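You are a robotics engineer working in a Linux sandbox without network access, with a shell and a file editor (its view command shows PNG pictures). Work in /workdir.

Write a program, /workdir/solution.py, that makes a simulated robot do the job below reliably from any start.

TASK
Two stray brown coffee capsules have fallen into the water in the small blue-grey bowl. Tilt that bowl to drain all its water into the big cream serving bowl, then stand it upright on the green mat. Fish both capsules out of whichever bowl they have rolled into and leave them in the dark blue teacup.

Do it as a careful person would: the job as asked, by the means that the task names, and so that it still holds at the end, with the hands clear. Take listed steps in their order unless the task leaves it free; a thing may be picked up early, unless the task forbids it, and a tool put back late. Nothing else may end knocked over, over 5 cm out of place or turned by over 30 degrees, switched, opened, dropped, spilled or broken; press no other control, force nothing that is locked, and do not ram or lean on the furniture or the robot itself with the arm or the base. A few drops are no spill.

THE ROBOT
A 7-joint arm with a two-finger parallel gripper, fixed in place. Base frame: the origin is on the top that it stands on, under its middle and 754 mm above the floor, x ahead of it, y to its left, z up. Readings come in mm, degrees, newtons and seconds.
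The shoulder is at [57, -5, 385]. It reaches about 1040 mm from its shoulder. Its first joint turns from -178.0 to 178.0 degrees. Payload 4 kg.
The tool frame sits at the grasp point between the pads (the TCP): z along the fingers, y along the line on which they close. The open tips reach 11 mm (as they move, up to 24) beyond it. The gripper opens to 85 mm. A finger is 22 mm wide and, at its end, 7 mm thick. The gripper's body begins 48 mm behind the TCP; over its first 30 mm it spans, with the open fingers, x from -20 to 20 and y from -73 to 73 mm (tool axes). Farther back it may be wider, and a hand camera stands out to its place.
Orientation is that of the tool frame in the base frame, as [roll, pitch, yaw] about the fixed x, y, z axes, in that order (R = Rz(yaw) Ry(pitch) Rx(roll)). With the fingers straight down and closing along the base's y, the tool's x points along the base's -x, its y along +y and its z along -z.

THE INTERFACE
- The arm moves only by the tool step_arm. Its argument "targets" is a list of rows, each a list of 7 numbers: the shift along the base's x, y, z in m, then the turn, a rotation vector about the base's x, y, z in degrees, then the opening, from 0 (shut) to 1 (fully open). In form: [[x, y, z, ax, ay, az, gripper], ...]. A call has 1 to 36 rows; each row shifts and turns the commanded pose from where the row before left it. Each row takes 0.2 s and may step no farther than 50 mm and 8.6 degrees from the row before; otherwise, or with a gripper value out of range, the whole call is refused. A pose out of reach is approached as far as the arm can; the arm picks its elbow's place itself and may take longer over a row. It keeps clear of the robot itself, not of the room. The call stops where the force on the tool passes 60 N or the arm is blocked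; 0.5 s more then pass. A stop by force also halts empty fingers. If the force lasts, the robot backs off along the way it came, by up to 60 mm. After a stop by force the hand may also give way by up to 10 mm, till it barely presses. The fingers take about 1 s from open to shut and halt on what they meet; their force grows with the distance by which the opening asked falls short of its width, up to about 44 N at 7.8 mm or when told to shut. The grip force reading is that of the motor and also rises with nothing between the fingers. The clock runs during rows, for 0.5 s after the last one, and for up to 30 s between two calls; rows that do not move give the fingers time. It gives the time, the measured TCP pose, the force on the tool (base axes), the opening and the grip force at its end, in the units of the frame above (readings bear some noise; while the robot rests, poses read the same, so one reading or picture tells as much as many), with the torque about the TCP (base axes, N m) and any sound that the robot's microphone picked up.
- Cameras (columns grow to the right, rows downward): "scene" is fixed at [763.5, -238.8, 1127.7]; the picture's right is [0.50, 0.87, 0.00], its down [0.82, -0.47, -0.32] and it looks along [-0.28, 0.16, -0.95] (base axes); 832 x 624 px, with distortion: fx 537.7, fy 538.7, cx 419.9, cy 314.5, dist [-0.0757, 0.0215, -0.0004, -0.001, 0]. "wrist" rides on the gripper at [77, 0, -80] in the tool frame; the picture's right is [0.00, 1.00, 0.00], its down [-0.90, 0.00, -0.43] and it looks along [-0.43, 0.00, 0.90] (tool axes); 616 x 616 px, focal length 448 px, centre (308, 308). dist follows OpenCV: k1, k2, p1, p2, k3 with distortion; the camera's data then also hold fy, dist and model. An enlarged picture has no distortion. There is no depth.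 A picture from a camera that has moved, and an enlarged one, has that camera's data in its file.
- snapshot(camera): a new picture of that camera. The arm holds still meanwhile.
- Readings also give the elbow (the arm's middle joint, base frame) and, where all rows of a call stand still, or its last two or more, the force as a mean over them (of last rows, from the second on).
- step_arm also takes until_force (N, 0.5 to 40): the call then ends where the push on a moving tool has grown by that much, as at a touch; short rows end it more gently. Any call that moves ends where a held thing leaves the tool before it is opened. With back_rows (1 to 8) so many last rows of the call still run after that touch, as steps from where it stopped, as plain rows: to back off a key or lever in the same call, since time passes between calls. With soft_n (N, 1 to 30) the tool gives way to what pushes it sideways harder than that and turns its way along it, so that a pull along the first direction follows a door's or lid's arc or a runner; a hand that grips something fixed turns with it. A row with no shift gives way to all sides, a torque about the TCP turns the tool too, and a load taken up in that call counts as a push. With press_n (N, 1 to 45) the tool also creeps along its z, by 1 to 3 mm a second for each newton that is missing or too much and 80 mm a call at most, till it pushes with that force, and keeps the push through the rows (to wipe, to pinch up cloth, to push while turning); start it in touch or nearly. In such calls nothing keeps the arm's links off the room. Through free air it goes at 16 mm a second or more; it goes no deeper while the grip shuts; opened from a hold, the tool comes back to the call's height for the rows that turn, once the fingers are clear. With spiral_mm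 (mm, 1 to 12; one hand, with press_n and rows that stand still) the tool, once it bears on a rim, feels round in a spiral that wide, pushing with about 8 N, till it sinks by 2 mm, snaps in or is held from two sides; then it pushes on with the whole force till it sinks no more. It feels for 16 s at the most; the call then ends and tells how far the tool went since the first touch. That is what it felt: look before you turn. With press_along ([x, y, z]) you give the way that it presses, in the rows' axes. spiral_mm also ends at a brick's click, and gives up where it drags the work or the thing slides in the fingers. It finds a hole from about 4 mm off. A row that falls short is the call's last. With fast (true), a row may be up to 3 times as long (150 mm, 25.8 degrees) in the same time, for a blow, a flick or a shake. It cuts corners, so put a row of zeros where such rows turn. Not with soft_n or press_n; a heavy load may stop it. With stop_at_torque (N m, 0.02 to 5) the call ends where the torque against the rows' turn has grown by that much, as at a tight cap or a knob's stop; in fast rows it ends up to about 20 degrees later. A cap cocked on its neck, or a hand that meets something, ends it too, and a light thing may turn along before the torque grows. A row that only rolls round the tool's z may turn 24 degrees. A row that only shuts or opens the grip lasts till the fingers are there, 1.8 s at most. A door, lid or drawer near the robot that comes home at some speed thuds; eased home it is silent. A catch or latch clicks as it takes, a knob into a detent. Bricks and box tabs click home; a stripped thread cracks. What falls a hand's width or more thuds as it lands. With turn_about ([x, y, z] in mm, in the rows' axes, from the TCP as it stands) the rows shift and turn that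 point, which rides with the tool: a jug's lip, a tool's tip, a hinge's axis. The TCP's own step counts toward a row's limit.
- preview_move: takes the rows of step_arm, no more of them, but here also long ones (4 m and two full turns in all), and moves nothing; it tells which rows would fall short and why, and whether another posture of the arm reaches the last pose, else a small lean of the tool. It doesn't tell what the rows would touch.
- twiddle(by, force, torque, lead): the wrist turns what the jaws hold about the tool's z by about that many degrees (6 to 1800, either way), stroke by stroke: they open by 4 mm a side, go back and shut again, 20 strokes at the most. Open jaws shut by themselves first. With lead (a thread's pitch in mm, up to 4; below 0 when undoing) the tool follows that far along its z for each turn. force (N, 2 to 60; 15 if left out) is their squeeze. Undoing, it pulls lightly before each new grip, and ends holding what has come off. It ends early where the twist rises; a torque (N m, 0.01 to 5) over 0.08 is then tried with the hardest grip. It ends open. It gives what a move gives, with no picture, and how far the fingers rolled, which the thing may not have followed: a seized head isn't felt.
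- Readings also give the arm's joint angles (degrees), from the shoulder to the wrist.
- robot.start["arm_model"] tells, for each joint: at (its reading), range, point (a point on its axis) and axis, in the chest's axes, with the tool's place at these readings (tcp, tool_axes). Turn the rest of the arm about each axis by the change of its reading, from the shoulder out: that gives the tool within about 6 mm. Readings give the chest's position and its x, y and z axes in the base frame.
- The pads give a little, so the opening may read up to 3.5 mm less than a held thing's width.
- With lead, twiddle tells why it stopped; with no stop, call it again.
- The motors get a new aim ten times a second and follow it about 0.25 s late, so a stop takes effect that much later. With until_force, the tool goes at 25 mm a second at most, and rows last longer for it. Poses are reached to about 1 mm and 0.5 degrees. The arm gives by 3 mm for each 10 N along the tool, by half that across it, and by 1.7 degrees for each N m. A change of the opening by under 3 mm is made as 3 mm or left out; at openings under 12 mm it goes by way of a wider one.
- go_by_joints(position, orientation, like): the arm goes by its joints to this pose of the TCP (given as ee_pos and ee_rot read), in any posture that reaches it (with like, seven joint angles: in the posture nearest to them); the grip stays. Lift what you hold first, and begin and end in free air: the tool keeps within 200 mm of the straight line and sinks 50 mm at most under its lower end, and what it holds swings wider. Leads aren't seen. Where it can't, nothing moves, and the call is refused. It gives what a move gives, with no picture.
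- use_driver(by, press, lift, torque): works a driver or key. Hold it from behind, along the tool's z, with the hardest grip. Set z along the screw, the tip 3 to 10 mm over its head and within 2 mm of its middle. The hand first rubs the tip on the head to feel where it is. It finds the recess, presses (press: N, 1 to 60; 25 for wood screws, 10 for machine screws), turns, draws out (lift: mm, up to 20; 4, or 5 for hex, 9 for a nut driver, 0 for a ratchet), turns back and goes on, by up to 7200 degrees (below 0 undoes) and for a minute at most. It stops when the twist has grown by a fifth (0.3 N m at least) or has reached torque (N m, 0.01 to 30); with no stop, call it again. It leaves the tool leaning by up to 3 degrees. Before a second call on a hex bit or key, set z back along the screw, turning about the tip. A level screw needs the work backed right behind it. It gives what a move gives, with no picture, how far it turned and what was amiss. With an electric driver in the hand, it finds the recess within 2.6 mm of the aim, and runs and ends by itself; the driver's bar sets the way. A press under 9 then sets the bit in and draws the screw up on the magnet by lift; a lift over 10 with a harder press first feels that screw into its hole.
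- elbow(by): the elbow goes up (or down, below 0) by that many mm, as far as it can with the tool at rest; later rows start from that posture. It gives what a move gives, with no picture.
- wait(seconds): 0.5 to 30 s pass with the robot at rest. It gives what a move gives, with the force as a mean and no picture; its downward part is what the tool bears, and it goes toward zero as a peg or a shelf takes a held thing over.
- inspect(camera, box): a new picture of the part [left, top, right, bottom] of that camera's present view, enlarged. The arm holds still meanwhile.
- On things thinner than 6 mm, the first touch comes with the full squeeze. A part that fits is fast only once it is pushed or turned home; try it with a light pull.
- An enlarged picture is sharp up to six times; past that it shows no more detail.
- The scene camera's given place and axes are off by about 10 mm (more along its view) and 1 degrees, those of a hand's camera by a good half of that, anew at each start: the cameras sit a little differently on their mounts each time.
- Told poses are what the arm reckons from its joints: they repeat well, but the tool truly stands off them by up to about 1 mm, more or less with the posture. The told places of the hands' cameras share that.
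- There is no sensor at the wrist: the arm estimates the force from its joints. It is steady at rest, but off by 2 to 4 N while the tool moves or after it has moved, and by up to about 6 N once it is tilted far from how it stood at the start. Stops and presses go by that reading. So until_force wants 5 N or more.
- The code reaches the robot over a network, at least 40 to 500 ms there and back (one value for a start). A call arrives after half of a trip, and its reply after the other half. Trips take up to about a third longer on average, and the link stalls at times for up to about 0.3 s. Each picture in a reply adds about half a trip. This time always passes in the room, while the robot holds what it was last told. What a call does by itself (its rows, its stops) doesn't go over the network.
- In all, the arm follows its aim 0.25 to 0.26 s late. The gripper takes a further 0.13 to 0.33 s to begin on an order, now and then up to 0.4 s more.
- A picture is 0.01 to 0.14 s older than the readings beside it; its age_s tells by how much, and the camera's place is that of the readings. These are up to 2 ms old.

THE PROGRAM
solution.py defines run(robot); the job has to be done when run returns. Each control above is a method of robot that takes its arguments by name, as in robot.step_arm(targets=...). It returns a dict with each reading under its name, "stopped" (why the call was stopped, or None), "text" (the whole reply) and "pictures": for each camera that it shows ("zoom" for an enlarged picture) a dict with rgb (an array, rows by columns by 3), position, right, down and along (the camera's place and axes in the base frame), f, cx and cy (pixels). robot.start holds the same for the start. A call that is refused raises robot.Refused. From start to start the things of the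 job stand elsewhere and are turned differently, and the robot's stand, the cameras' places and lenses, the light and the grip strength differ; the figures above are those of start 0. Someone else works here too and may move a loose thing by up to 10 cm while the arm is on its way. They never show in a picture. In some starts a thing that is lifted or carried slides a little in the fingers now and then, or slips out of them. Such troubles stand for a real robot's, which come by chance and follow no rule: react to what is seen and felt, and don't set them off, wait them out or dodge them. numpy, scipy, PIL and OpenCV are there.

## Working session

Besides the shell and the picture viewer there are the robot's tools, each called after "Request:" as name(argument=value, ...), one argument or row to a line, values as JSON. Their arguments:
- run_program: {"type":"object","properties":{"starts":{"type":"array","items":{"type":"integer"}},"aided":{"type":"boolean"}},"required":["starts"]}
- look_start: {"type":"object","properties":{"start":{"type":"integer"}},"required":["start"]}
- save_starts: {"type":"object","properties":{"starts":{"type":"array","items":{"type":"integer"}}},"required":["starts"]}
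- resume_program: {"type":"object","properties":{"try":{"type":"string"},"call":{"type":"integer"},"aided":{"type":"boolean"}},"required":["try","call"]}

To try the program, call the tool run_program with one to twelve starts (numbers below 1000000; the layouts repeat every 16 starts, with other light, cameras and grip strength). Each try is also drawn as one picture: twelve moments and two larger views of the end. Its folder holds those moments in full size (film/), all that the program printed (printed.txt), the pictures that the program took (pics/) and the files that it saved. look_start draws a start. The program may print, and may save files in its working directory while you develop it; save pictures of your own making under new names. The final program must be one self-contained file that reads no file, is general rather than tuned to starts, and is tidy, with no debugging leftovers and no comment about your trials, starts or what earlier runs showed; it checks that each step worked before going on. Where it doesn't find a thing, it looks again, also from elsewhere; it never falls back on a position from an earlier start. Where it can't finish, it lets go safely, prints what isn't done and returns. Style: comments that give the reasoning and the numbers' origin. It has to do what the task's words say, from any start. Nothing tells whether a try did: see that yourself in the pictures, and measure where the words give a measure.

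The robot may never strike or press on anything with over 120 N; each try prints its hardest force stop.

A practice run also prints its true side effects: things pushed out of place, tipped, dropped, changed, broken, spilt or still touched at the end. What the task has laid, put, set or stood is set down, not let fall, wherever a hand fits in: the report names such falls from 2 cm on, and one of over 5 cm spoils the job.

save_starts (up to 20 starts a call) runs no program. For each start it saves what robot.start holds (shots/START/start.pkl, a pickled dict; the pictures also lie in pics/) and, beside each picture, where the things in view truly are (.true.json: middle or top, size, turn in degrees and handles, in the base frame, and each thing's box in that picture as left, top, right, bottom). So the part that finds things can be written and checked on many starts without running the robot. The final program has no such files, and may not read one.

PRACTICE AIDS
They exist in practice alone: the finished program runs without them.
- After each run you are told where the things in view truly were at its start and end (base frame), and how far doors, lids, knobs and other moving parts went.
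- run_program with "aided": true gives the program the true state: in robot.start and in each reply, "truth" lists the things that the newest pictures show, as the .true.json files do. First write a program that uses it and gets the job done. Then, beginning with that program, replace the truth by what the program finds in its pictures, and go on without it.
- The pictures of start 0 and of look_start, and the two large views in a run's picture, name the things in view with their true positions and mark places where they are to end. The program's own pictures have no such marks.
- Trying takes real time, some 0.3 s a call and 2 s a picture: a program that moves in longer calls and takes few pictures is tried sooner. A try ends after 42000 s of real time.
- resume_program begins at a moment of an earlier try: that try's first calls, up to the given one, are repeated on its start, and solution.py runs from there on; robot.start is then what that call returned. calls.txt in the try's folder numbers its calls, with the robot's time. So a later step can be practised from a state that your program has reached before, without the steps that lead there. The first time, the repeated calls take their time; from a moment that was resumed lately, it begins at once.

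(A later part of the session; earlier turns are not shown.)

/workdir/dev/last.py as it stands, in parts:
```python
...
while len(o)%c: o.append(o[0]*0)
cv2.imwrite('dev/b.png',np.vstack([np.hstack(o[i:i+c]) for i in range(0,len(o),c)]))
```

Request:
run_program(
  starts=[124,125,126,127,128,129],
)

```text
start 124: the program ran to its end; ended at 279 s after 150 calls; force stops 0; side effects: none; picture: runs/029_start124/film.png
truly, at the start (base frame, mm): washing-up bowl middle [441.0, -2.0, 30.0], turned 1.0 degrees; serving bowl middle [735.0, -8.0, 50.0], turned 81.0 degrees; table mat top [302.0, 246.0, 6.0], turned 1.0 degrees; coffee capsule middle [461.0, -2.0, 36.0], turned -17.0 degrees; teacup middle [742.0, 235.0, 31.0], turned -89.0 degrees; coffee capsule middle [421.0, -2.0, 36.0], turned -3.0 degrees; wine glass middle [209.0, 414.0, 79.0], turned 1.0 degrees; clip jar clasp middle [344.0, 425.0, 63.0], turned to 0.0 degrees (shut 0.0, open 140.0); clip jar lid middle [343.0, 473.0, 65.0], turned to -0.0 degrees (shut 0.0, open 215.0); wine glass middle [217.0, 510.0, 79.0], turned 1.0 degrees; water jug middle [513.0, 485.0, 105.0], turned -9.0 degrees; clip jar middle [343.0, 473.0, 29.0], turned 91.0 degrees; teacup middle [505.0, 329.0, 31.0], turned -29.0 degrees; table mat middle [302.0, 246.0, 3.0], turned 1.0 degrees; candle snuffer middle [132.0, 294.0, 21.0], turned 89.0 degrees
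truly, at the end (base frame, mm): washing-up bowl middle [302.0, 249.0, 36.0], turned -85.0 degrees; serving bowl middle [735.0, -8.0, 50.0], turned 81.0 degrees; table mat top [302.0, 246.0, 6.0], turned 1.0 degrees; coffee capsule middle [723.0, 245.0, 45.0], turned -117.0 degrees; teacup middle [742.0, 235.0, 31.0], turned -89.0 degrees; coffee capsule middle [744.0, 243.0, 22.0], turned -92.0 degrees
truly, parts that move: clip jar clasp turns from 0 (shut) to 140 (open) degrees: 0 at the start, 0 to 0 on the way, 0 at the end; clip jar lid turns from 0 (shut) to 215 (open) degrees: -0 at the start, -0 to -0 on the way, -0 at the end; lighter trigger slides from 0 (shut) to 9 (open) mm: -0 at the start, -0 to -0 on the way, -0 at the end

start 125: the program ran to its end; ended at 236 s after 140 calls; force stops 0; side effects: none; picture: runs/029_start125/film.png
truly, at the start (base frame, mm): washing-up bowl middle [448.0, -22.0, 27.0], turned 1.0 degrees; serving bowl middle [717.0, -8.0, 46.0], turned 1.0 degrees; table mat top [308.0, 225.0, 2.0], turned 1.0 degrees; coffee capsule middle [468.0, -22.0, 29.0], turned -21.0 degrees; teacup middle [773.0, 198.0, 27.0], turned -114.0 degrees; coffee capsule middle [427.0, -23.0, 29.0], turned -19.0 degrees; wine glass middle [215.0, 393.0, 75.0], turned 1.0 degrees; clip jar clasp middle [350.0, 404.0, 60.0], turned to 0.0 degrees (shut 0.0, open 140.0); clip jar lid middle [349.0, 452.0, 62.0], turned to -0.0 degrees (shut 0.0, open 215.0); wine glass middle [223.0, 489.0, 75.0], turned 1.0 degrees; water jug middle [519.0, 464.0, 101.0], turned -9.0 degrees; clip jar middle [349.0, 452.0, 25.0], turned 91.0 degrees; teacup middle [512.0, 309.0, 27.0], turned -29.0 degrees; table mat middle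 [308.0, 225.0, -1.0], turned 1.0 degrees
truly, at the end (base frame, mm): washing-up bowl middle [311.0, 224.0, 33.0], turned -87.0 degrees; serving bowl middle [717.0, -8.0, 46.0], turned 1.0 degrees; table mat top [308.0, 225.0, 2.0], turned 1.0 degrees; coffee capsule middle [767.0, 209.0, 46.0], turned -87.0 degrees; teacup middle [773.0, 198.0, 27.0], turned -114.0 degrees; coffee capsule middle [771.0, 203.0, 17.0], turned -120.0 degrees
truly, parts that move: clip jar clasp turns from 0 (shut) to 140 (open) degrees: 0 at the start, 0 to 0 on the way, 0 at the end; clip jar lid turns from 0 (shut) to 215 (open) degrees: -0 at the start, -0 to -0 on the way, -0 at the end

start 126: the program ran to its end; ended at 242 s after 141 calls; force stops 0; side effects: none; picture: runs/029_start126/film.png
truly, at the start (base frame, mm): washing-up bowl middle [458.0, -21.0, 21.0], turned -1.0 degrees; serving bowl middle [728.0, -17.0, 40.0], turned -1.0 degrees; table mat top [328.0, 231.0, -4.0], turned -1.0 degrees; coffee capsule middle [478.0, -22.0, 27.0], turned -19.0 degrees; teacup middle [802.0, 185.0, 21.0], turned -33.0 degrees; coffee capsule middle [438.0, -22.0, 27.0], turned -3.0 degrees
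truly, at the end (base frame, mm): washing-up bowl middle [331.0, 230.0, 27.0], turned -90.0 degrees; serving bowl middle [728.0, -17.0, 40.0], turned -1.0 degrees; table mat top [328.0, 231.0, -4.0], turned -1.0 degrees; coffee capsule middle [792.0, 195.0, 11.0], turned 56.0 degrees; teacup middle [802.0, 185.0, 21.0], turned -33.0 degrees; coffee capsule middle [783.0, 189.0, 39.0], turned -79.0 degrees
truly, parts that move: clip jar clasp turns from 0 (shut) to 140 (open) degrees: 0 at the start, 0 to 0 on the way, 0 at the end; clip jar lid turns from 0 (shut) to 215 (open) degrees: -0 at the start, -0 to -0 on the way, -0 at the end

start 127: the program ran to its end; ended at 271 s after 141 calls; force stops 0; side effects: none; picture: runs/029_start127/film.png
truly, at the start (base frame, mm): washing-up bowl middle [416.0, -13.0, 22.0], turned -3.0 degrees; serving bowl middle [686.0, -15.0, 42.0], turned -3.0 degrees; table mat top [292.0, 243.0, -2.0], turned -3.0 degrees; coffee capsule middle [436.0, -14.0, 25.0], turned -26.0 degrees; teacup middle [767.0, 172.0, 23.0], turned 171.0 degrees; coffee capsule middle [395.0, -12.0, 25.0], turned -22.0 degrees; water jug middle [517.0, 468.0, 97.0], turned -13.0 degrees; teacup middle [500.0, 313.0, 23.0], turned -33.0 degrees; clip jar clasp middle [345.0, 418.0, 55.0], turned to 0.0 degrees (shut 0.0, open 140.0); clip jar lid middle [347.0, 467.0, 57.0], turned to -0.0 degrees (shut 0.0, open 215.0); blueberry middle [483.0, 200.0, 2.0], turned 77.0 degrees; redcurrant middle [507.0, 199.0, 1.0], turned 37.0 degrees; redcurrant middle [470.0, 180.0, 1.0], turned 117.0 degrees; blueberry middle [494.0, 179.0, 2.0], turned -123.0 degrees; berry dish middle [494.0, 179.0, 2.0], turned -3.0 degrees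; blueberry middle [518.0, 178.0, 2.0], turned -3.0 degrees
truly, at the end (base frame, mm): washing-up bowl middle [291.0, 237.0, 28.0], turned -83.0 degrees; serving bowl middle [686.0, -15.0, 42.0], turned -3.0 degrees; table mat top [292.0, 243.0, -2.0], turned -3.0 degrees; coffee capsule middle [791.0, 168.0, 16.0], turned -154.0 degrees; teacup middle [767.0, 172.0, 23.0], turned 171.0 degrees; coffee capsule middle [766.0, 173.0, 29.0], turned 10.0 degrees
truly, parts that move: clip jar clasp turns from 0 (shut) to 140 (open) degrees: 0 at the start, 0 to 0 on the way, 0 at the end; clip jar lid turns from 0 (shut) to 215 (open) degrees: -0 at the start, -0 to -0 on the way, -0 at the end

start 128: the program ran to its end; ended at 270 s after 155 calls; force stops 0; side effects: none; picture: runs/029_start128/film.png
truly, at the start (base frame, mm): washing-up bowl middle [447.0, -84.0, 21.0], turned -6.0 degrees; serving bowl middle [853.0, -130.0, 41.0], turned -2.0 degrees; table mat top [339.0, 179.0, -3.0], turned -6.0 degrees; coffee capsule middle [466.0, -86.0, 26.0], turned -29.0 degrees; teacup middle [820.0, 91.0, 22.0], turned 107.0 degrees; coffee capsule middle [427.0, -82.0, 26.0], turned -23.0 degrees; blueberry middle [523.0, 84.0, 1.0], turned 154.0 degrees; blueberry middle [537.0, 103.0, 1.0], turned -126.0 degrees; redcurrant middle [546.0, 81.0, 0.0], turned -166.0 degrees; blueberry middle [561.0, 101.0, 1.0], turned -6.0 degrees; redcurrant middle [513.0, 106.0, 0.0], turned 114.0 degrees; blueberry middle [527.0, 125.0, 1.0], turned 74.0 degrees; redcurrant middle [551.0, 123.0, 0.0], turned 34.0 degrees; berry dish middle [537.0, 103.0, 1.0], turned -6.0 degrees; teacup middle [551.0, 237.0, 22.0], turned -36.0 degrees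; teaspoon middle [639.0, 118.0, -2.0], turned 84.0 degrees
truly, at the end (base frame, mm): washing-up bowl middle [340.0, 177.0, 27.0], turned -97.0 degrees; serving bowl middle [853.0, -130.0, 41.0], turned -2.0 degrees; table mat top [339.0, 179.0, -3.0], turned -6.0 degrees; coffee capsule middle [822.0, 80.0, 38.0], turned 111.0 degrees; teacup middle [820.0, 91.0, 22.0], turned 107.0 degrees; coffee capsule middle [829.0, 82.0, 11.0], turned 163.0 degrees
truly, parts that move: clip jar clasp turns from 0 (shut) to 140 (open) degrees: 0 at the start, 0 to 0 on the way, 0 at the end; clip jar lid turns from 0 (shut) to 215 (open) degrees: -0 at the start, -0 to -0 on the way, -0 at the end

start 129: the program ran to its end; ended at 273 s after 141 calls; force stops 0; side effects: none; picture: runs/029_start129/film.png
truly, at the start (base frame, mm): washing-up bowl middle [434.0, -60.0, 25.0], turned -5.0 degrees; serving bowl middle [713.0, -116.0, 44.0], turned -180.0 degrees; table mat top [320.0, 200.0, 0.0], turned -5.0 degrees; coffee capsule middle [454.0, -62.0, 25.0], turned -28.0 degrees; teacup middle [771.0, 123.0, 25.0], turned -55.0 degrees; coffee capsule middle [414.0, -59.0, 25.0], turned -24.0 degrees
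truly, at the end (base frame, mm): washing-up bowl middle [322.0, 200.0, 31.0], turned -92.0 degrees; serving bowl middle [713.0, -116.0, 44.0], turned -180.0 degrees; table mat top [320.0, 200.0, 0.0], turned -5.0 degrees; coffee capsule middle [762.0, 116.0, 37.0], turned -42.0 degrees; teacup middle [771.0, 123.0, 25.0], turned -55.0 degrees; coffee capsule middle [765.0, 137.0, 17.0], turned 89.0 degrees
truly, parts that move: clip jar clasp turns from 0 (shut) to 140 (open) degrees: 0 at the start, 0 to 0 on the way, 0 at the end; clip jar lid turns from 0 (shut) to 215 (open) degrees: -0 at the start, -0 to -0 on the way, -0 at the end
```

```bash
cd /workdir && cat dev/u5.py && python3 dev/u5.py 028 029; for r in runs/028_* runs/029_*; do echo $r $(wc -c < $r/printed.txt); done; ls runs/029_start124 runs/029_start124/film
```

```text
exec(open('dev/rp.py').read())
from multiprocessing import Pool
def one(run):
    N=[n for n in names(run) if pic(run,n)[0]=='wrist'][-3:]
    vs,cup=triple(run,N,CUP)
    grid = level_grid(*cup.around(60), cup.foot[2] + 28, 1.0)
    A=[int(np.sum(depth_in_brown(v, brown_evidence(v, cup), grid) > 0.5)) for v in vs]
    im=draw(vs[1],[],cup.foot+40*UP,50,200); cv2.putText(im,run[-3:],(3,16),0,.6,(0,255,255),2)
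    return run,A,round(np.mean(A)),im
runs=[r.split('/')[1] for p in sys.argv[1:] for r in sorted(glob.glob(f'runs/{p}*'))]
cv2.setNumThreads(1)
R=Pool(2).map(one,runs,1)
for r in R: print(*r[:3])
sheet([r[3] for r in R],6)
028_start118 [1811, 460, 1862] 1378
028_start119 [1245, 1404, 1643] 1431
028_start120 [2010, 1892, 1525] 1809
028_start121 [2545, 2187, 2249] 2327
028_start122 [1926, 1606, 1511] 1681
028_start123 [1584, 2046, 1836] 1822
029_start124 [2123, 1992, 1812] 1976
029_start125 [1313, 1576, 1566] 1485
029_start126 [1649, 1796, 1411] 1619
029_start127 [2178, 2089, 2179] 2149
029_start128 [1707, 1870, 1654] 1744
029_start129 [2083, 2051, 1323] 1819
runs/028_start118 0
runs/028_start119 0
runs/028_start120 0
runs/028_start121 0
runs/028_start122 0
runs/028_start123 0
runs/029_start124 0
runs/029_start125 0
runs/029_start126 0
runs/029_start127 0
runs/029_start128 0
runs/029_start129 0
runs/029_start124:
cal.pkl
calls.txt
film
film.png
pics
printed.txt
solution.py

runs/029_start124/film:
00_0s.png
01_19s.png
02_38s.png
03_58s.png
04_71s.png
05_96s.png
06_111s.png
07_126s.png
08_165s.png
09_209s.png
10_250s.png
11_279s.png
```

View /workdir/runs/029_start125/film.png

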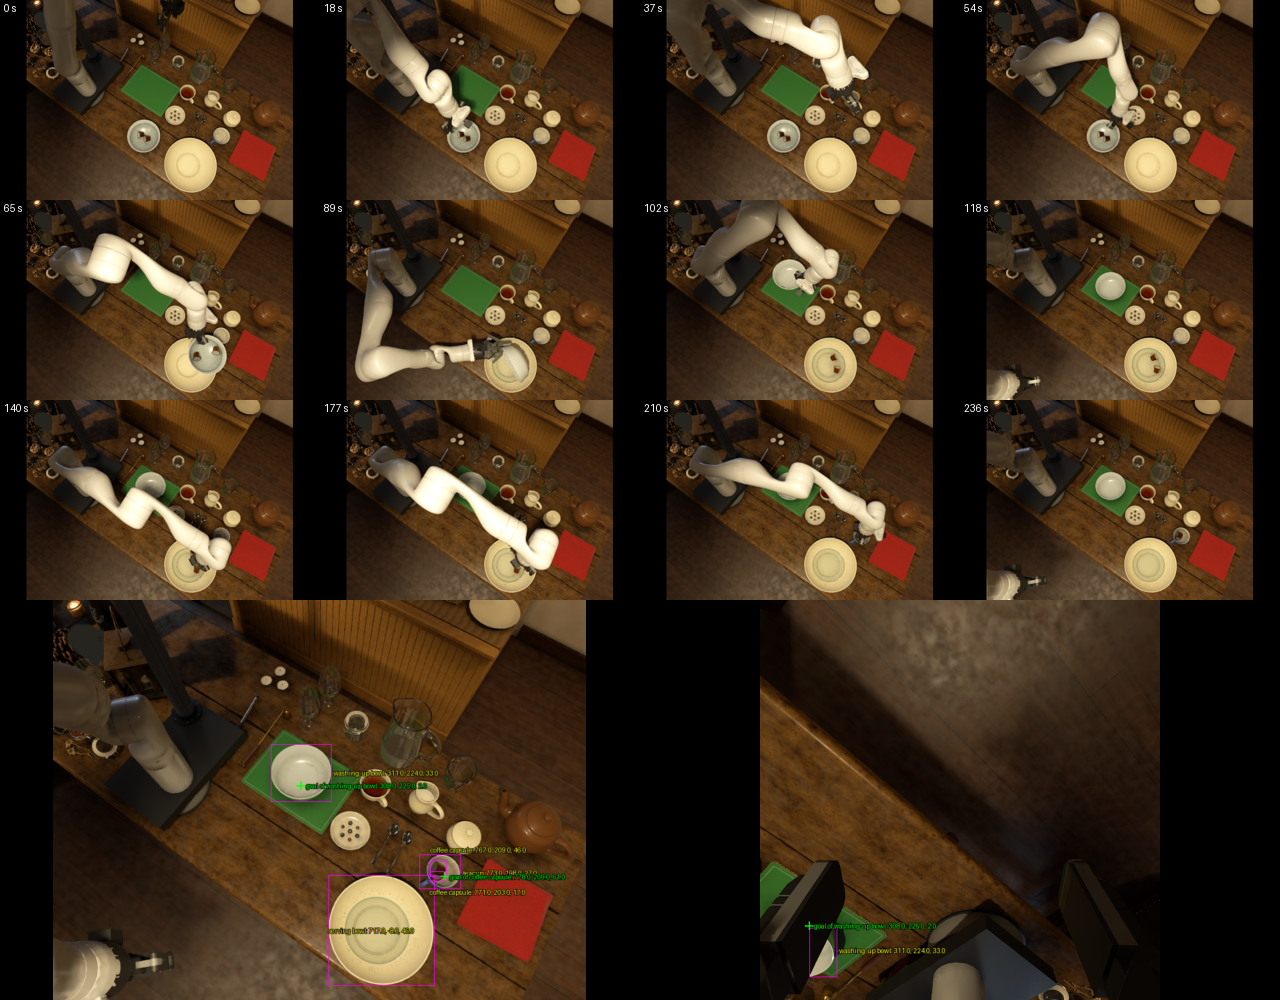

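View /workdir/dev/a.png

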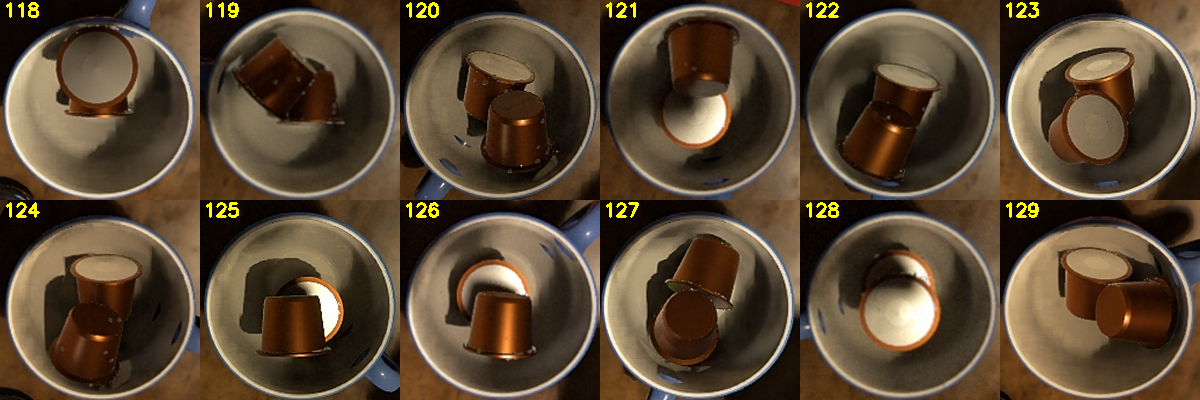

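```bash
cd /workdir && grep -n "cal.pkl" dev/rp.py solution.py; grep -nE "open\(|pickle|imwrite|imread|\.save|np\.load|truth|import " solution.py; python3 - <<'E'
import glob,cv2,numpy as np
ims=[]
for r in sorted(glob.glob('runs/028_*')+glob.glob('runs/029_*')):
    f=sorted(glob.glob(r+'/film/*.png'))[-1]
    im=cv2.imread(f); 
    h,w=im.shape[:2]
    im=cv2.resize(im[int(h*.25):,int(w*.25):],(480,360),interpolation=cv2.INTER_AREA)
    cv2.putText(im,r[-3:],(4,22),0,.8,(0,255,255),2); ims.append(im)
cv2.imwrite('dev/b.png',np.vstack([np.hstack(ims[i:i+4]) for i in range(0,12,4)]))
E
```

```text
dev/rp.py:11:    fn=f'runs/{run}/cal.pkl'
10:from contextlib import suppress
11:from dataclasses import dataclass, replace
12:from functools import cache, cached_property
13:from itertools import product
15:import cv2
16:import numpy as np
17:from scipy import ndimage, optimize
18:from scipy.spatial.transform import Rotation
```

View /workdir/dev/b.png

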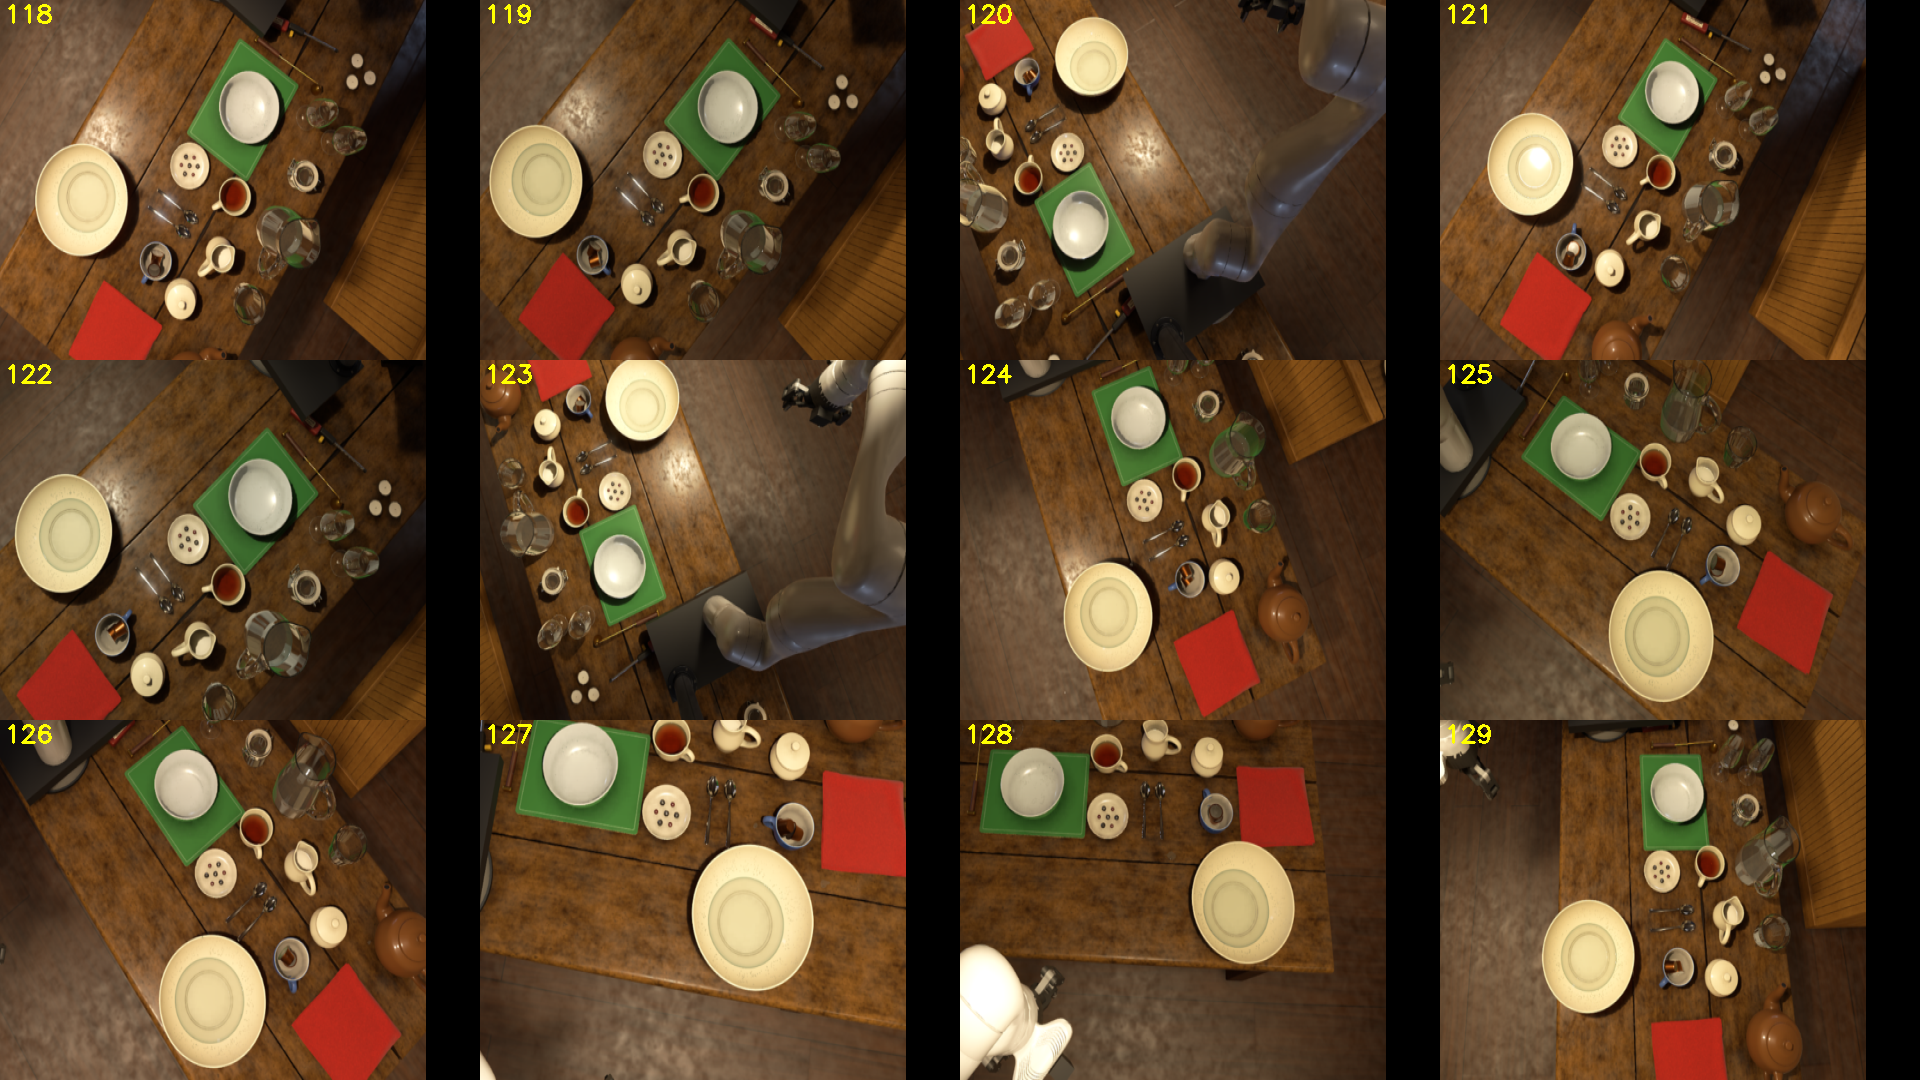

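```bash
cd /workdir && sed -n 1,640p solution.py
```

```text
"""Drain the small bowl into the serving bowl, stand it on the mat, and put both
coffee capsules into the blue teacup.

The scene camera finds the things roughly. The hand camera measures them, after it
has been calibrated on the rims themselves. The small bowl is pinched by its wall
and tilted about its lip. Each capsule is fitted with a model in three pictures, taken
with a hand pose that clears the bowl, and lowered into the cup. Lengths are in mm,
angles in degrees and forces in N, in the base frame unless said otherwise.
"""
from contextlib import suppress
from dataclasses import dataclass, replace
from functools import cache, cached_property
from itertools import product

import cv2
import numpy as np
from scipy import ndimage, optimize
from scipy.spatial.transform import Rotation

# ---------------------------------------------------------------- the robot
SHOULDER = np.array([60.0, 0.0, 385.0])
WRIST_TO_TCP = 309.5        # from the arm model
# Shoulder to wrist is 735 with the arm straight and 243 with the elbow folded.
# Near either end the arm tracks badly, so poses are planned within these bounds.
STRETCH_MIN, STRETCH_MAX = 285.0, 715.0
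OPEN_WIDTH = 85.0
CAMERA_IN_TOOL = np.array([77.0, 0.0, -80.0])
# A line of sight (tool axes) a little above the picture's middle, clear of the fingers.
SIGHT_IN_TOOL = np.array([-0.36, 0.0, 0.933])
PAST_THE_LOAD = np.array([30.0, 0.0, 150.0])    # a held capsule hides no part of a cup there
# Fingers down and the camera on the far side: the last joint is then at mid-range.
HAND_DOWN = np.diag([1.0, -1.0, -1.0])
UP = np.array([0.0, 0.0, 1.0])


# ---------------------------------------------------------------- the things
@dataclass(frozen=True)
class Kind:
    """A round vessel: the outside as measured in pictures, the inside by touch."""
    name: str
    radius: float       # of the rim's bright edge
    height: float       # of that edge over the foot
    inside: tuple       # (radius, height) along the inner surface, from middle to rim
    levels: tuple       # the range of heights at which a capsule's middle may come to rest in it

    @cached_property
    def gap_map(self):
        """Signed distance from the china by height (rows) and radius (columns), in 1 mm
        cells. All between the inner surface and the table counts as china."""
        z, r = np.mgrid[:300, :300]
        radii, heights = np.array(self.inside).T
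        solid = (z <= np.interp(r, radii, heights)) & (r <= self.radius + 1) | (z == 0)
        return np.where(solid, 1 - ndimage.distance_transform_edt(solid),
                        ndimage.distance_transform_edt(~solid))


SMALL = Kind("small bowl", 85.0, 59.5, ((0, 6), (56, 6), (70, 21), (79, 61)), (19, 50))
SERVING = Kind("serving bowl", 124.6, 100.0,
               ((0, 8), (52, 8), (83, 33), (95, 45), (108, 66), (119, 100)), (27, 39))
CUP = Kind("blue teacup", 43.1, 62.0,
           ((0, 7), (20, 7), (27, 16), (33, 28), (37, 40), (39.5, 62)), (19, 62))
MAT_SIZE, MAT_THICKNESS = np.array([290.0, 215.0]), 6.0
GLASS_HEIGHT = 160.0        # wine glasses are the tallest things near the arm's ways
TABLE_GUESS = -5.0          # the robot's foot is a few mm over the top; measured later
WORK_AREA = (np.array([100.0, -400.0]), np.array([1150.0, 600.0]))   # what the arm reaches


@dataclass(frozen=True)
class Vessel:
    kind: Kind
    foot: np.ndarray    # the middle of its underside

    @property
    def rim(self):
        return self.foot + UP * self.kind.height

    def around(self, margin):
        return self.foot[:2] - margin, self.foot[:2] + margin

    def distance(self, points):
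        """How far points are from it or from what it stands on; below 0 inside."""
        local = points - self.foot
        return ndimage.map_coordinates(self.kind.gap_map, [local[..., 2], norm(local[..., :2])],
                                       order=1, mode="nearest") + np.minimum(local[..., 2], 0)


@dataclass(frozen=True)
class Surroundings:
    """Room kept for whatever stands round the mat, since glass hardly shows in pictures."""
    mat: np.ndarray

    def distance(self, points):
        local = points - self.mat
        return np.maximum(MAT_SIZE[0] / 2 - norm(local[..., :2]), local[..., 2] - GLASS_HEIGHT)


class Unfinished(Exception):
    """The job cannot go on; the text says why."""


class Mishap(Unfinished):
    """A step went wrong in a way that a new look and a new attempt may mend."""


class Dropped(Mishap):
    """The held thing has left the hand."""


class Lost(Mishap):
    """A vessel has to be looked for anew."""


# ---------------------------------------------------------------- geometry
def turn(axis, degrees):
    return Rotation.from_euler(axis, degrees, degrees=True).as_matrix()


def norm(v):
    return np.linalg.norm(v, axis=-1)


def heading(v):
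    return np.degrees(np.arctan2(v[1], v[0]))


def flat(degrees):
    """Level unit vectors with the given headings."""
    a = np.radians(degrees)
    return np.stack([np.cos(a), np.sin(a), np.zeros_like(a)], axis=-1)


def angle_between(a, b):
    return np.degrees(np.arccos(np.clip(a @ b, -1, 1)))


def twist_between(start, end):
    return Rotation.from_matrix(end @ start.T).as_rotvec(degrees=True)


def shoulder_to_wrist(tcp, rot):
    return tcp - WRIST_TO_TCP * rot[:, 2] - SHOULDER


def in_reach(tcp, rot):
    return STRETCH_MIN <= norm(shoulder_to_wrist(tcp, rot)) <= STRETCH_MAX


def within_reach(place, rot, offset=np.zeros(3)):
    """The pose that puts a point of the tool at a place, leant only as far as reach demands."""
    sideways = flat(heading(place - SHOULDER) - 90)
    for lean in sorted(range(-40, 61, 2), key=abs):
        leant = Rotation.from_rotvec(lean * sideways, degrees=True).as_matrix() @ rot
        if in_reach(place - leant @ offset, leant):
            return place - leant @ offset, leant
    raise Unfinished("a place is out of reach")


def hand_at(place, lean, roll):
    """Tool axes over a place: fingers leaning away from the robot, rolled about their line."""
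    return turn("z", heading(place - SHOULDER)) @ turn("y", -lean) @ turn("z", roll) @ HAND_DOWN


def level_grid(low, high, z, pitch):
    """Points of a level plane; rows run along y and columns along x."""
    x, y = np.meshgrid(np.arange(low[0], high[0], pitch), np.arange(low[1], high[1], pitch))
    return np.stack([x, y, np.full_like(x, z)], axis=-1)


# ---------------------------------------------------------------- pictures
class View:
    """A picture with its camera. The columns of axes are right, down and along."""

    def __init__(self, camera, picture, mount_error):
        self.camera = camera
        self.picture = picture
        self.rgb = cv2.GaussianBlur(np.asarray(picture["rgb"], np.float32), (0, 0), 0.7)
        self.position, self.axes = self.mounted(mount_error)
        self.calibrated = mount_error.any()
        self.focal = np.array([picture["f"], picture.get("fy", picture["f"])])
        self.centre = np.array([picture["cx"], picture["cy"]]) - 0.5    # as array indices
        self.distortion = picture.get("dist")

    def mounted(self, error):
        """The told place and axes, corrected by a shift and a turn in the camera's axes."""
        axes = np.column_stack([self.picture[k] for k in ("right", "down", "along")])
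        return (self.picture["position"] + axes @ error[:3],
                axes @ Rotation.from_rotvec(error[3:], degrees=True).as_matrix())

    def project(self, points):
        local = (points - self.position) @ self.axes
        xy = np.clip(local[..., :2] / np.maximum(local[..., 2:], 1.0), -3, 3)
        if self.distortion is not None:
            k1, k2, p1, p2, k3 = self.distortion
            x, y = xy[..., 0], xy[..., 1]
            r2 = x * x + y * y
            gain = 1 + r2 * (k1 + r2 * (k2 + r2 * k3))
            xy = np.stack([x * gain + 2 * p1 * x * y + p2 * (r2 + 2 * x * x),
                           y * gain + 2 * p2 * x * y + p1 * (r2 + 2 * y * y)], axis=-1)
        return xy * self.focal + self.centre

    def pixel_size(self, point):
        return norm(point - self.position) / self.focal[0]

    def sample(self, layer, points):
        """A picture-sized layer's values at a 2-D array of points; NaN outside the picture."""
        pixels = self.project(points).astype(np.float32)
        return cv2.remap(layer.astype(np.float32), pixels, None, cv2.INTER_LINEAR,
                         borderMode=cv2.BORDER_CONSTANT, borderValue=(np.nan,) * 4)

    @cached_property
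    def whiteness(self):
        """China is bright in all colours; wood, mat, napkin and blue glaze each lack one.
        The root evens out edges in light and in shade."""
        return np.sqrt(self.rgb.min(axis=2) + 4)

    @cached_property
    def green(self):
        red, green, blue = np.moveaxis(self.rgb, 2, 0)
        return (green > 1.12 * red + 1) & (green > 1.25 * blue + 2)

    @cached_property
    def paleness(self):
        """Green over red: about 0.9 on china, in light or shade, and 0.45 on a capsule."""
        return (self.rgb[..., 1] + 2) / (self.rgb[..., 0] + 2)


def best_fit(score, bounds, population=15, rounds=50):
    """The parameters within bounds that score highest; score takes one set in each row."""
    result = optimize.differential_evolution(
        lambda x: -score(x.T), bounds, popsize=population, maxiter=rounds, tol=1e-3, seed=0,
        strategy="randtobest1bin", recombination=0.9, vectorized=True, updating="deferred",
        polish=False)
    return result.x, -result.fun


# ---------------------------------------------------------------- finding rims and the mat
RIM_SPOKES = flat(np.arange(0.0, 360.0, 3.0))
GLARE = 0.65                # pixels by which blur moves a bright edge outward


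@dataclass
class Sighting:
    """A rim as one picture shows it."""
    view: View
    vessel: Vessel
    radius: float
    points: np.ndarray      # edge points that lie on the fitted circle

    @property
    def share(self):
        return len(self.points) / len(RIM_SPOKES)


def edge_points(view, centre, spokes, radius, slack):
    """On each spoke, the sharpest outward fall of whiteness within slack of the radius."""
    step = 0.25
    radii = np.arange(radius - slack - 1, radius + slack + 1 + step, step)
    profile = view.sample(view.whiteness, centre + spokes[:, None] * radii[:, None])
    pixel = view.pixel_size(centre)
    fall = -ndimage.gaussian_filter1d(profile, 0.5 * pixel / step, order=1, mode="nearest")
    fall = np.where(np.isnan(profile).any(axis=1, keepdims=True), 0, fall) * pixel / step
    best = fall.argmax(axis=1)
    # Grain gives falls of up to 0.15 a pixel; a peak at the window's end is no peak.
    good = (fall.max(axis=1) > 0.2) & (best > 1) & (best < len(radii) - 2)
    return (centre + spokes * radii[best, None])[good]


def trace_rim(view, vessel, radius):
    """Fits a level circle to the rim edge near a guess that is good to about 3 mm."""
    circle = np.array([*vessel.rim[:2], radius])
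    pixel = view.pixel_size(vessel.rim)
    # Hand-thrown rims are round to about 1 mm.
    tolerance = 1.0 + 0.4 * pixel
    for slack in (3 + pixel, 1 + pixel):
        points = edge_points(view, np.array([*circle[:2], vessel.rim[2]]), RIM_SPOKES,
                             circle[2], slack)
        if len(points) < 12:
            return Sighting(view, vessel, radius, points[:0])
        fit = optimize.least_squares(lambda c: norm(points[:, :2] - c[:2]) - c[2], circle,
                                     loss="cauchy", f_scale=tolerance / 2)
        circle = fit.x
    found = replace(vessel, foot=np.array([*circle[:2], vessel.foot[2]]))
    return Sighting(view, found, circle[2], points[np.abs(fit.fun) < tolerance])


def rims_in(view, kind, floor, area, least_share):
    """Circles of this kind's size, bright inside, with their middle in the area and at least
    that share of their edge seen. The best seen comes first."""
    low, high = area
    pitch = 2.0
    border = pitch * np.ceil((kind.radius * 1.05 + 5) / pitch)
    grid = level_grid(low - border, high + border, floor + kind.height, pitch)
    plan = cv2.GaussianBlur(view.sample(view.whiteness, grid), (5, 5), 0.8)
    gy, gx = np.nan_to_num(np.gradient(plan))
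    # Faint and strong edges vote nearly alike, so shadows do not matter.
    strength = np.hypot(gx, gy) / (np.hypot(gx, gy) + 0.25)
    direction = np.arctan2(-gy, -gx)
    n = int(border / pitch)
    y, x = np.mgrid[-n:n + 1, -n:n + 1] * pitch
    # The camera's height error makes a rim look up to 6 % larger or smaller.
    radii = kind.radius * np.array([0.95, 0.975, 1.0, 1.025, 1.05])
    votes = []
    for radius in radii:
        ring = np.exp(-0.5 * ((np.hypot(x, y) - radius) / 1.2) ** 2)
        ring /= 2 * ring.sum()
        # Two harmonics of the angle between edge and ring: only well aligned edges count.
        votes.append(sum(cv2.filter2D(strength * wave(k * direction), -1,
                                      ring * wave(k * np.arctan2(y, x)))
                         for k in (1, 3) for wave in (np.cos, np.sin))[n:-n, n:-n])
    best, size = np.max(votes, axis=0), np.argmax(votes, axis=0)
    rows, columns = np.nonzero((best == ndimage.maximum_filter(best, 11)) & (best > 0.12))
    order = np.argsort(-best[rows, columns])[:10]
    found = [trace_rim(view, Vessel(kind, np.array([*grid[r + n, c + n, :2], floor])),
                       radii[size[r, c]]) for r, c in zip(rows[order], columns[order])]
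    tolerance = 1.5 + kind.radius * (0.02 if view.calibrated else 0.06)
    found = [s for s in found if s.share >= least_share and abs(s.radius - kind.radius) < tolerance]
    return sorted(found, key=lambda s: -s.share)


def blue_area(view, vessel):
    """Square mm of blue glaze seen round a rim, out to where a handle would end."""
    radii = vessel.kind.radius + np.arange(-5, 30)
    colours = view.sample(view.rgb, vessel.rim + RIM_SPOKES[:, None] * radii[:, None])
    # The white lip tells the colour cast of lamp and camera.
    white = np.nanmedian(colours[:, :4], axis=(0, 1)) + 1
    if white[2] < 0.4 * white[0] + 10:      # too brown or dark for china
        return 0.0
    red, _, blue = np.moveaxis(colours * white[0] / white, 2, 0)
    return np.sum((blue > 1.6 * red + 10) * radii) * 2 * np.pi / len(RIM_SPOKES)


def find_vessel(view, kind, floor, area=WORK_AREA, least_share=0.45):
    """The best sighting of this kind, or None. Chance edges make up to 0.4 of a circle."""
    found = rims_in(view, kind, floor, area, least_share)
    if kind is CUP:
        # The other cup, the jug and the sugar bowl are as wide, but have no blue on them.
        blue = [blue_area(view, s.vessel) for s in found]
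        found = [s for s, b in zip(found, blue) if b > max(30, 0.6 * max(blue))]
    return found[0] if found else None


def find_mat(view, table):
    """The middle of the mat's top, or None if its whole extent does not show."""
    pitch = 2.0
    grid = level_grid(WORK_AREA[0] - 100, WORK_AREA[1], table + MAT_THICKNESS, pitch)
< truncated lines 346-353 >
...(np.sort(size)[::-1] - MAT_SIZE).max() > 20:
        return None
    return np.array([*middle, table + MAT_THICKNESS])


# ---------------------------------------------------------------- calibrating the cameras
def calibrate(sightings):
    """Fits both cameras' mounts, the table's height and the rims' places to all sightings.

    The mounts are off by up to 15 mm, too much for a capsule. Rims seen from several
    hand poses agree only for the right mount. Returns the mounts' errors by camera, the
    table's height, and each sighting's misfit.
    """
    cameras = ("wrist", "scene")
    guesses = {s.vessel.kind: s.vessel.foot[:2] for s in sightings}
    kinds = list(guesses)
    # The stated errors of the mounts: three shifts and three turns for each camera.
    spread = np.repeat([6.0, 0.6, 12.0, 1.0], 3)

    def misfits(x):
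        for s in sightings:
            view, kind = s.view, s.vessel.kind
            position, axes = view.mounted(x[:12].reshape(2, 6)[cameras.index(view.camera)])
            rays = (s.points - view.position) @ view.axes @ axes.T
            rays *= (x[12] + kind.height - position[2]) / rays[:, 2:]
            middle = x[13:].reshape(-1, 2)[kinds.index(kind)]
            glare = GLARE * norm(rays) / view.focal[0]
            yield norm((position + rays)[:, :2] - middle) - kind.radius - glare

    start = np.concatenate([np.zeros(12), [TABLE_GUESS], *guesses.values()])
    x = optimize.least_squares(lambda x: np.concatenate([*misfits(x), 3 * x[:12] / spread]),
                               start).x
    return (dict(zip(cameras, x[:12].reshape(2, 6))), x[12],
            [np.sqrt(np.mean(m ** 2)) for m in misfits(x)])


# ---------------------------------------------------------------- finding capsules
# A capsule is a cone 27 long with a thin flange at its wide end, shut by a pale foil.
HALF_LENGTH, NARROW_RADIUS, WIDE_RADIUS = 13.5, 11.8, 15.0
FLANGE_RADIUS, FOIL_RADIUS = 18.5, 16.0
LOOK_DISTANCE = 270.0       # from there the hand camera just takes in the serving bowl
# Ranges of the axis' angle from upright. Foil up and foil down look too unlike for one
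# search to get from one to the other. It floats at 55 and lies at 65.
ANY_TILT, ON_ITS_SIDE = ((0, 35), (35, 90), (90, 145), (145, 180)), ((50, 70),)
PATCH_PITCH = 1.5
PATCH = np.array([uv for uv in product(np.arange(-24, 25, PATCH_PITCH), repeat=2)
                  if np.hypot(*uv) < 25], np.float32)       # covers a capsule at any angle


def capsule_edges(centres, axes):
    """For each pose, points round the flange and round the narrow end: what it rests on."""
    first = np.cross(axes, [0.01, 0.02, 1.0])
    first /= norm(first)[:, None]
    ring = RIM_SPOKES[::10, :2] @ np.stack([first, np.cross(axes, first)], axis=1)
    end = HALF_LENGTH * axes[:, None]
    return centres[:, None] + np.hstack([end + FLANGE_RADIUS * ring, NARROW_RADIUS * ring - end])


@dataclass(frozen=True, eq=False)
class Capsule:
    centre: np.ndarray
    axis: np.ndarray        # toward the foil

    @property
    def edges(self):
        return capsule_edges(self.centre[None], self.axis[None])[0]

    def distance(self, points):
        """Roughly how far points are from its surface; below 0 inside."""
        along = (points - self.centre) @ self.axis
        across = norm(points - self.centre - along[..., None] * self.axis)
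        radius = np.interp(along, [-HALF_LENGTH, 9, HALF_LENGTH],
                           [NARROW_RADIUS, WIDE_RADIUS, FLANGE_RADIUS])
        return np.maximum(np.abs(along) - HALF_LENGTH, across - radius)


@cache
def capsule_looks():
    """For each whole degree between axis and line of sight, over PATCH (first coordinate
    toward the foil): the distance outside the outline, and how brown it is (0 to 1)."""
    angle = np.radians(np.arange(181))[:, None]
    facing, sine = np.cos(angle), np.sin(angle) + 1e-6
    u, v = PATCH.T

    def outside_disc(at, radius):
        """The distance from the ellipse that a cross-section of the capsule shows."""
        squash = np.maximum(np.abs(facing), 0.04)
        w = (u - at * sine) / squash
        r = np.hypot(w, v) + 1e-6
        radius = radius / (1 - at * facing / LOOK_DISTANCE)     # the nearer end looks larger
        return (r - radius) * r / np.maximum(np.hypot(w / squash, v), r)

    at = np.clip(u / sine, -HALF_LENGTH, HALF_LENGTH)
    body = outside_disc(at, np.interp(at, [-HALF_LENGTH, HALF_LENGTH],
                                      [NARROW_RADIUS, WIDE_RADIUS]))
    outside = np.minimum(body, outside_disc(HALF_LENGTH, FLANGE_RADIUS))
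    foil = np.clip(0.5 - outside_disc(HALF_LENGTH, FOIL_RADIUS) / PATCH_PITCH, 0, 1)
    brown = np.clip(0.5 - outside / PATCH_PITCH, 0, 1) - foil * (facing > 0.04)
    return outside.astype(np.float32), brown.astype(np.float32)


def capsule_patches(view, centres, axes):
    """For each pose: the pixels of PATCH, and its two rows of capsule_looks."""
    sight = view.position - centres
    sight /= norm(sight)[:, None]
    facing = np.sum(axes * sight, axis=1)
    lengthwise = axes - facing[:, None] * sight
    lengthwise /= norm(lengthwise)[:, None] + 1e-9
    middle = view.project(centres)[:, None]
    steps = np.stack([lengthwise, np.cross(sight, lengthwise)], axis=1)
    pixels = middle + PATCH @ (view.project(centres[:, None] + steps) - middle)
    angle = np.round(np.degrees(np.arccos(np.clip(facing, -1, 1)))).astype(int)
    outside, brown = capsule_looks()
    return pixels.astype(np.float32), outside[angle], brown[angle]


def brown_evidence(view, vessel):
    """For each pixel in a vessel's opening: from 1 (capsule) to -1 (china). Elsewhere 0."""
    rim = view.project(vessel.rim + RIM_SPOKES * (vessel.kind.radius - 4))
    opening = cv2.fillPoly(np.zeros_like(view.paleness), [np.round(rim).astype(np.int32)], 1) > 0
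    if not opening.any():
        return np.zeros_like(view.paleness)
    # Shade makes cream china a little browner, so compare with the china close by.
    china = opening & (view.paleness > 0.8 * np.percentile(view.paleness[opening], 80))
    spread = 15 / view.pixel_size(vessel.foot)
    near = (cv2.GaussianBlur(view.paleness * china, (0, 0), spread)
            / (cv2.GaussianBlur(china.astype(np.float32), (0, 0), spread) + 1e-6))
    least = np.where(view.rgb[..., 0] > 245, -0.4, -1)      # glare may hide the colour
    return (np.clip((0.84 * near - view.paleness) / 0.08, least, 1) * opening).astype(np.float32)


def depth_in_brown(view, evidence, points):
    """How deep each of a 2-D array of points looks to lie in a brown patch or a foil's ring."""
    pixel = view.pixel_size(points.mean(axis=(0, 1)))
    labels, _ = ndimage.label(evidence > 0)
    brown = (np.bincount(labels.ravel())[labels] * pixel ** 2 > 15) & (labels > 0)  # no specks
    if not brown.any():
        return np.zeros(points.shape[:2])
    grown = ndimage.distance_transform_edt(~brown) * pixel < FLANGE_RADIUS
    depth = np.maximum(ndimage.distance_transform_edt(grown) * pixel - FLANGE_RADIUS, 0)
    return np.nan_to_num(view.sample(depth, points))


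def fit_capsule(views, evidence, near, vessel, span=13, tilts=ANY_TILT):
    """The capsule near a point that explains most evidence, and that area (square mm)."""
    def axes_of(x):
        tilt = np.radians(x[:, 4:])
        return flat(x[:, 3]) * np.sin(tilt) + UP * np.cos(tilt)

    def score(x):
        centres, axes, total = x[:, :3], axes_of(x), 0.0
        for view, layer in zip(views, evidence):
            pixels, outside, brown = capsule_patches(view, centres, axes)
            seen = cv2.remap(layer, pixels, None, cv2.INTER_LINEAR)
            # Brown on the foil or just outside the outline speaks against the pose.
            stray = (np.clip(3 - outside, 0, 1) - brown) * np.maximum(seen, 0)
            total = total + np.sum(brown * seen - 0.3 * stray, axis=1)
        sunk = np.maximum(-2 - vessel.distance(capsule_edges(centres, axes)).min(axis=1), 0)
        return total * PATCH_PITCH ** 2 / len(views) - 40 * sunk

    box = [(c - span, c + span) for c in near[:2]] + [vessel.foot[2] + np.array(vessel.kind.levels)]
    x, area = max((best_fit(score, box + [(-200, 200), tilt], 14, 50) for tilt in tilts),
                  key=lambda fit: fit[1])
    return Capsule(x[:3], axes_of(x[None])[0]), area


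def without_capsule(views, evidence, capsule):
    """The evidence with what this capsule covers made neutral."""
    rest = []
    for view, layer in zip(views, evidence):
        pixels, outside, _ = capsule_patches(view, capsule.centre[None], capsule.axis[None])
        hull = cv2.convexHull(np.round(pixels[outside < 1.5]).astype(np.int32))
        rest.append(cv2.fillConvexPoly(layer.copy(), hull, 0))
    return rest


def capsules_in(views, vessel, most):
    """Up to so many capsules that lie or float in a vessel."""
    lowest, highest = vessel.foot[2] + np.array(vessel.kind.levels)
    places = np.vstack([level_grid(*vessel.around(vessel.kind.radius - 10), z, 2.0)
                        for z in np.arange(lowest + 2, highest + 8, 4)])    # its top shows most
    evidence = [brown_evidence(view, vessel) for view in views]
    capsules, rest = [], evidence
    for _ in range(most + 2):
        # A capsule's middle is a place that lies deep in brown in all views.
        depth = np.mean([depth_in_brown(*pair, places) for pair in zip(views, rest)], axis=0)
        if len(capsules) == most or depth.max() < 2:
            break
        capsule, area = fit_capsule(views, rest, places.reshape(-1, 3)[depth.argmax()], vessel)
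        # Foil up it shows only a thin ring, which blur brings down to 40. Bare china gives -270.
        if area > 0:
            capsules.append(capsule)
        rest = without_capsule(views, rest, capsule)
    if len(capsules) == 2 and norm(capsules[0].centre - capsules[1].centre) < 50:
        # Neighbours merge in the pictures: fit each again with the other one left out.
        for i in (0, 1):
            rest = without_capsule(views, evidence, capsules[1 - i])
            capsules[i] = fit_capsule(views, rest, capsules[i].centre, vessel)[0]
    return capsules


def count_capsules(views, cup):
    """Two in the cup lie too close for the model, but the area of their outline tells: 640 to
    1230 square mm for one, as it lies or stands, and 1470 or more for two."""
    grid = level_grid(*cup.around(60), cup.foot[2] + 28, 1.0)
    # Glare on a foil may blot out its ring in one picture, hence the median.
    area = np.median([np.sum(depth_in_brown(view, brown_evidence(view, cup), grid) > 0.5)
                      for view in views])
    return int(np.searchsorted([300, 1350], area))


def lies_there(view, vessel, capsule):
    """Whether a picture is brown where the capsule should be. Shifted by a third of its
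    width, 9 or so, it gives a mean evidence of 0.3."""
    pixels, _, brown = capsule_patches(view, capsule.centre[None], capsule.axis[None])
    seen = cv2.remap(brown_evidence(view, vessel), pixels, None, cv2.INTER_LINEAR)
    return np.average(seen, weights=brown) > 0.3


def track_capsule(view, vessel, capsule):
    """A floating capsule's new pose, by a search that is quick, for it drifts on meanwhile."""
    found, area = fit_capsule([view], [brown_evidence(view, vessel)], capsule.centre, vessel,
                              35, ON_ITS_SIDE)
    return found if area > 100 else capsule     # on its side it gives 260 or more


def new_patches(before, after, table):
    """The middles of capsule-sized patches in which two scene pictures differ. On brown wood
    its colour hardly tells a capsule, but the change does."""
    pitch = 2.0
    grid = level_grid(*WORK_AREA, table + HALF_LENGTH, pitch)
    change = cv2.GaussianBlur(np.sqrt(after.rgb + 4) - np.sqrt(before.rgb + 4), (0, 0), 1)
    # Grain changes the root of the brightness by up to 0.3.
    changed = after.sample(np.abs(change).max(axis=2), grid) > 0.6
    changed = ndimage.binary_fill_holes(ndimage.binary_closing(changed, iterations=2))
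    labels, count = ndimage.label(ndimage.binary_opening(changed, iterations=4))
    patches = [grid[labels == label] for label in range(1, count + 1)]
    # A capsule covers 750 to 1100 square mm, and its shadow as much again at the most.
    return [p.mean(axis=0) for p in patches if 500 < len(p) * pitch ** 2 < 2400]


# ---------------------------------------------------------------- room for the hand
def tip_reach(width):
    """How far the tips stand beyond the TCP: 24 shut and 11 open, swinging on 57 mm links."""
    return np.sqrt(57 ** 2 - (width / 2 - 5.5) ** 2) - 33


@cache
def hand_points(width):
    """Points that fill the hand at this opening (tool frame), as measured in pictures of it."""
    half, tip = width / 2, tip_reach(width)
    finger = [((-11, 11), (half, half + 7), (tip - 38, tip)),               # pad
              ((-8, 8), (half + 7, half + 13), (tip - 42, tip - 7)),        # its back
              ((-18, 18), (half, half + 15), (tip - 52, tip - 40)),         # knuckle
              ((-14, 14), (half + 15, half + 31), (tip - 70, tip - 45))]    # link
    body = [((-20, 20), (0, 73), (-90, -48)), ((-38, 38), (0, 42), (-160, -80)),
            ((60, 100), (0, 22), (-115, -78)), ((-54, -32), (0, 17), (-120, -82))]
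    points = np.array([p for boxes, pitch in ((finger, 8), (body, 20)) for box in boxes
                       for p in product(*(np.linspace(a, b, 1 + int(np.ceil((b - a) / pitch)))
                                          for a, b in box))])
    return np.vstack([points, points * [1, -1, 1]])


def gap(things, points):
    return min((thing.distance(points).min() for thing in things), default=np.inf)


def grasp_postures(capsule, tried):
    """Tool axes for a capsule with their costs, best first. A cost of 3 weighs as much as a
    mm of missing room. It is best not to shut again along a line that was tried in vain."""
    angles = np.array(list(product(range(-20, 56, 5), range(-90, 91, 6), (0, -12, 12))))
    rots = hand_at(capsule.centre, angles[:, :1], angles[:, 1:2]) @ turn("x", angles[:, 2:])
    closing = rots[:, :, 1]
    # Across the cone is the surest hold, end to end the next; aslant it may pop out.
    slant = np.abs(90 - angle_between(closing, capsule.axis))
    costs = (np.minimum(slant, 105 - slant) ** 2 / 30 + np.abs(angles) @ [0.2, 0.02, 0.2]
             + sum(8 * (closing @ line) ** 8 for line in tried))
    return [(costs[i], rots[i]) for i in np.argsort(costs)]


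def plan_grasp(capsule, postures, fixed, loose):
    """Tool pose and opening to take a capsule, or None. The hand must clear the fixed things
    and should clear the loose ones."""
    best, best_cost = None, np.inf
    coming = {opening: np.vstack([hand_points(opening) - back * UP for back in (0, 20, 45)])
              for opening in (62, 54, 46)}
    for posture, rot in postures:
        # Beside the flange the pads lie on the body, which makes the hand narrower in the cup.
```

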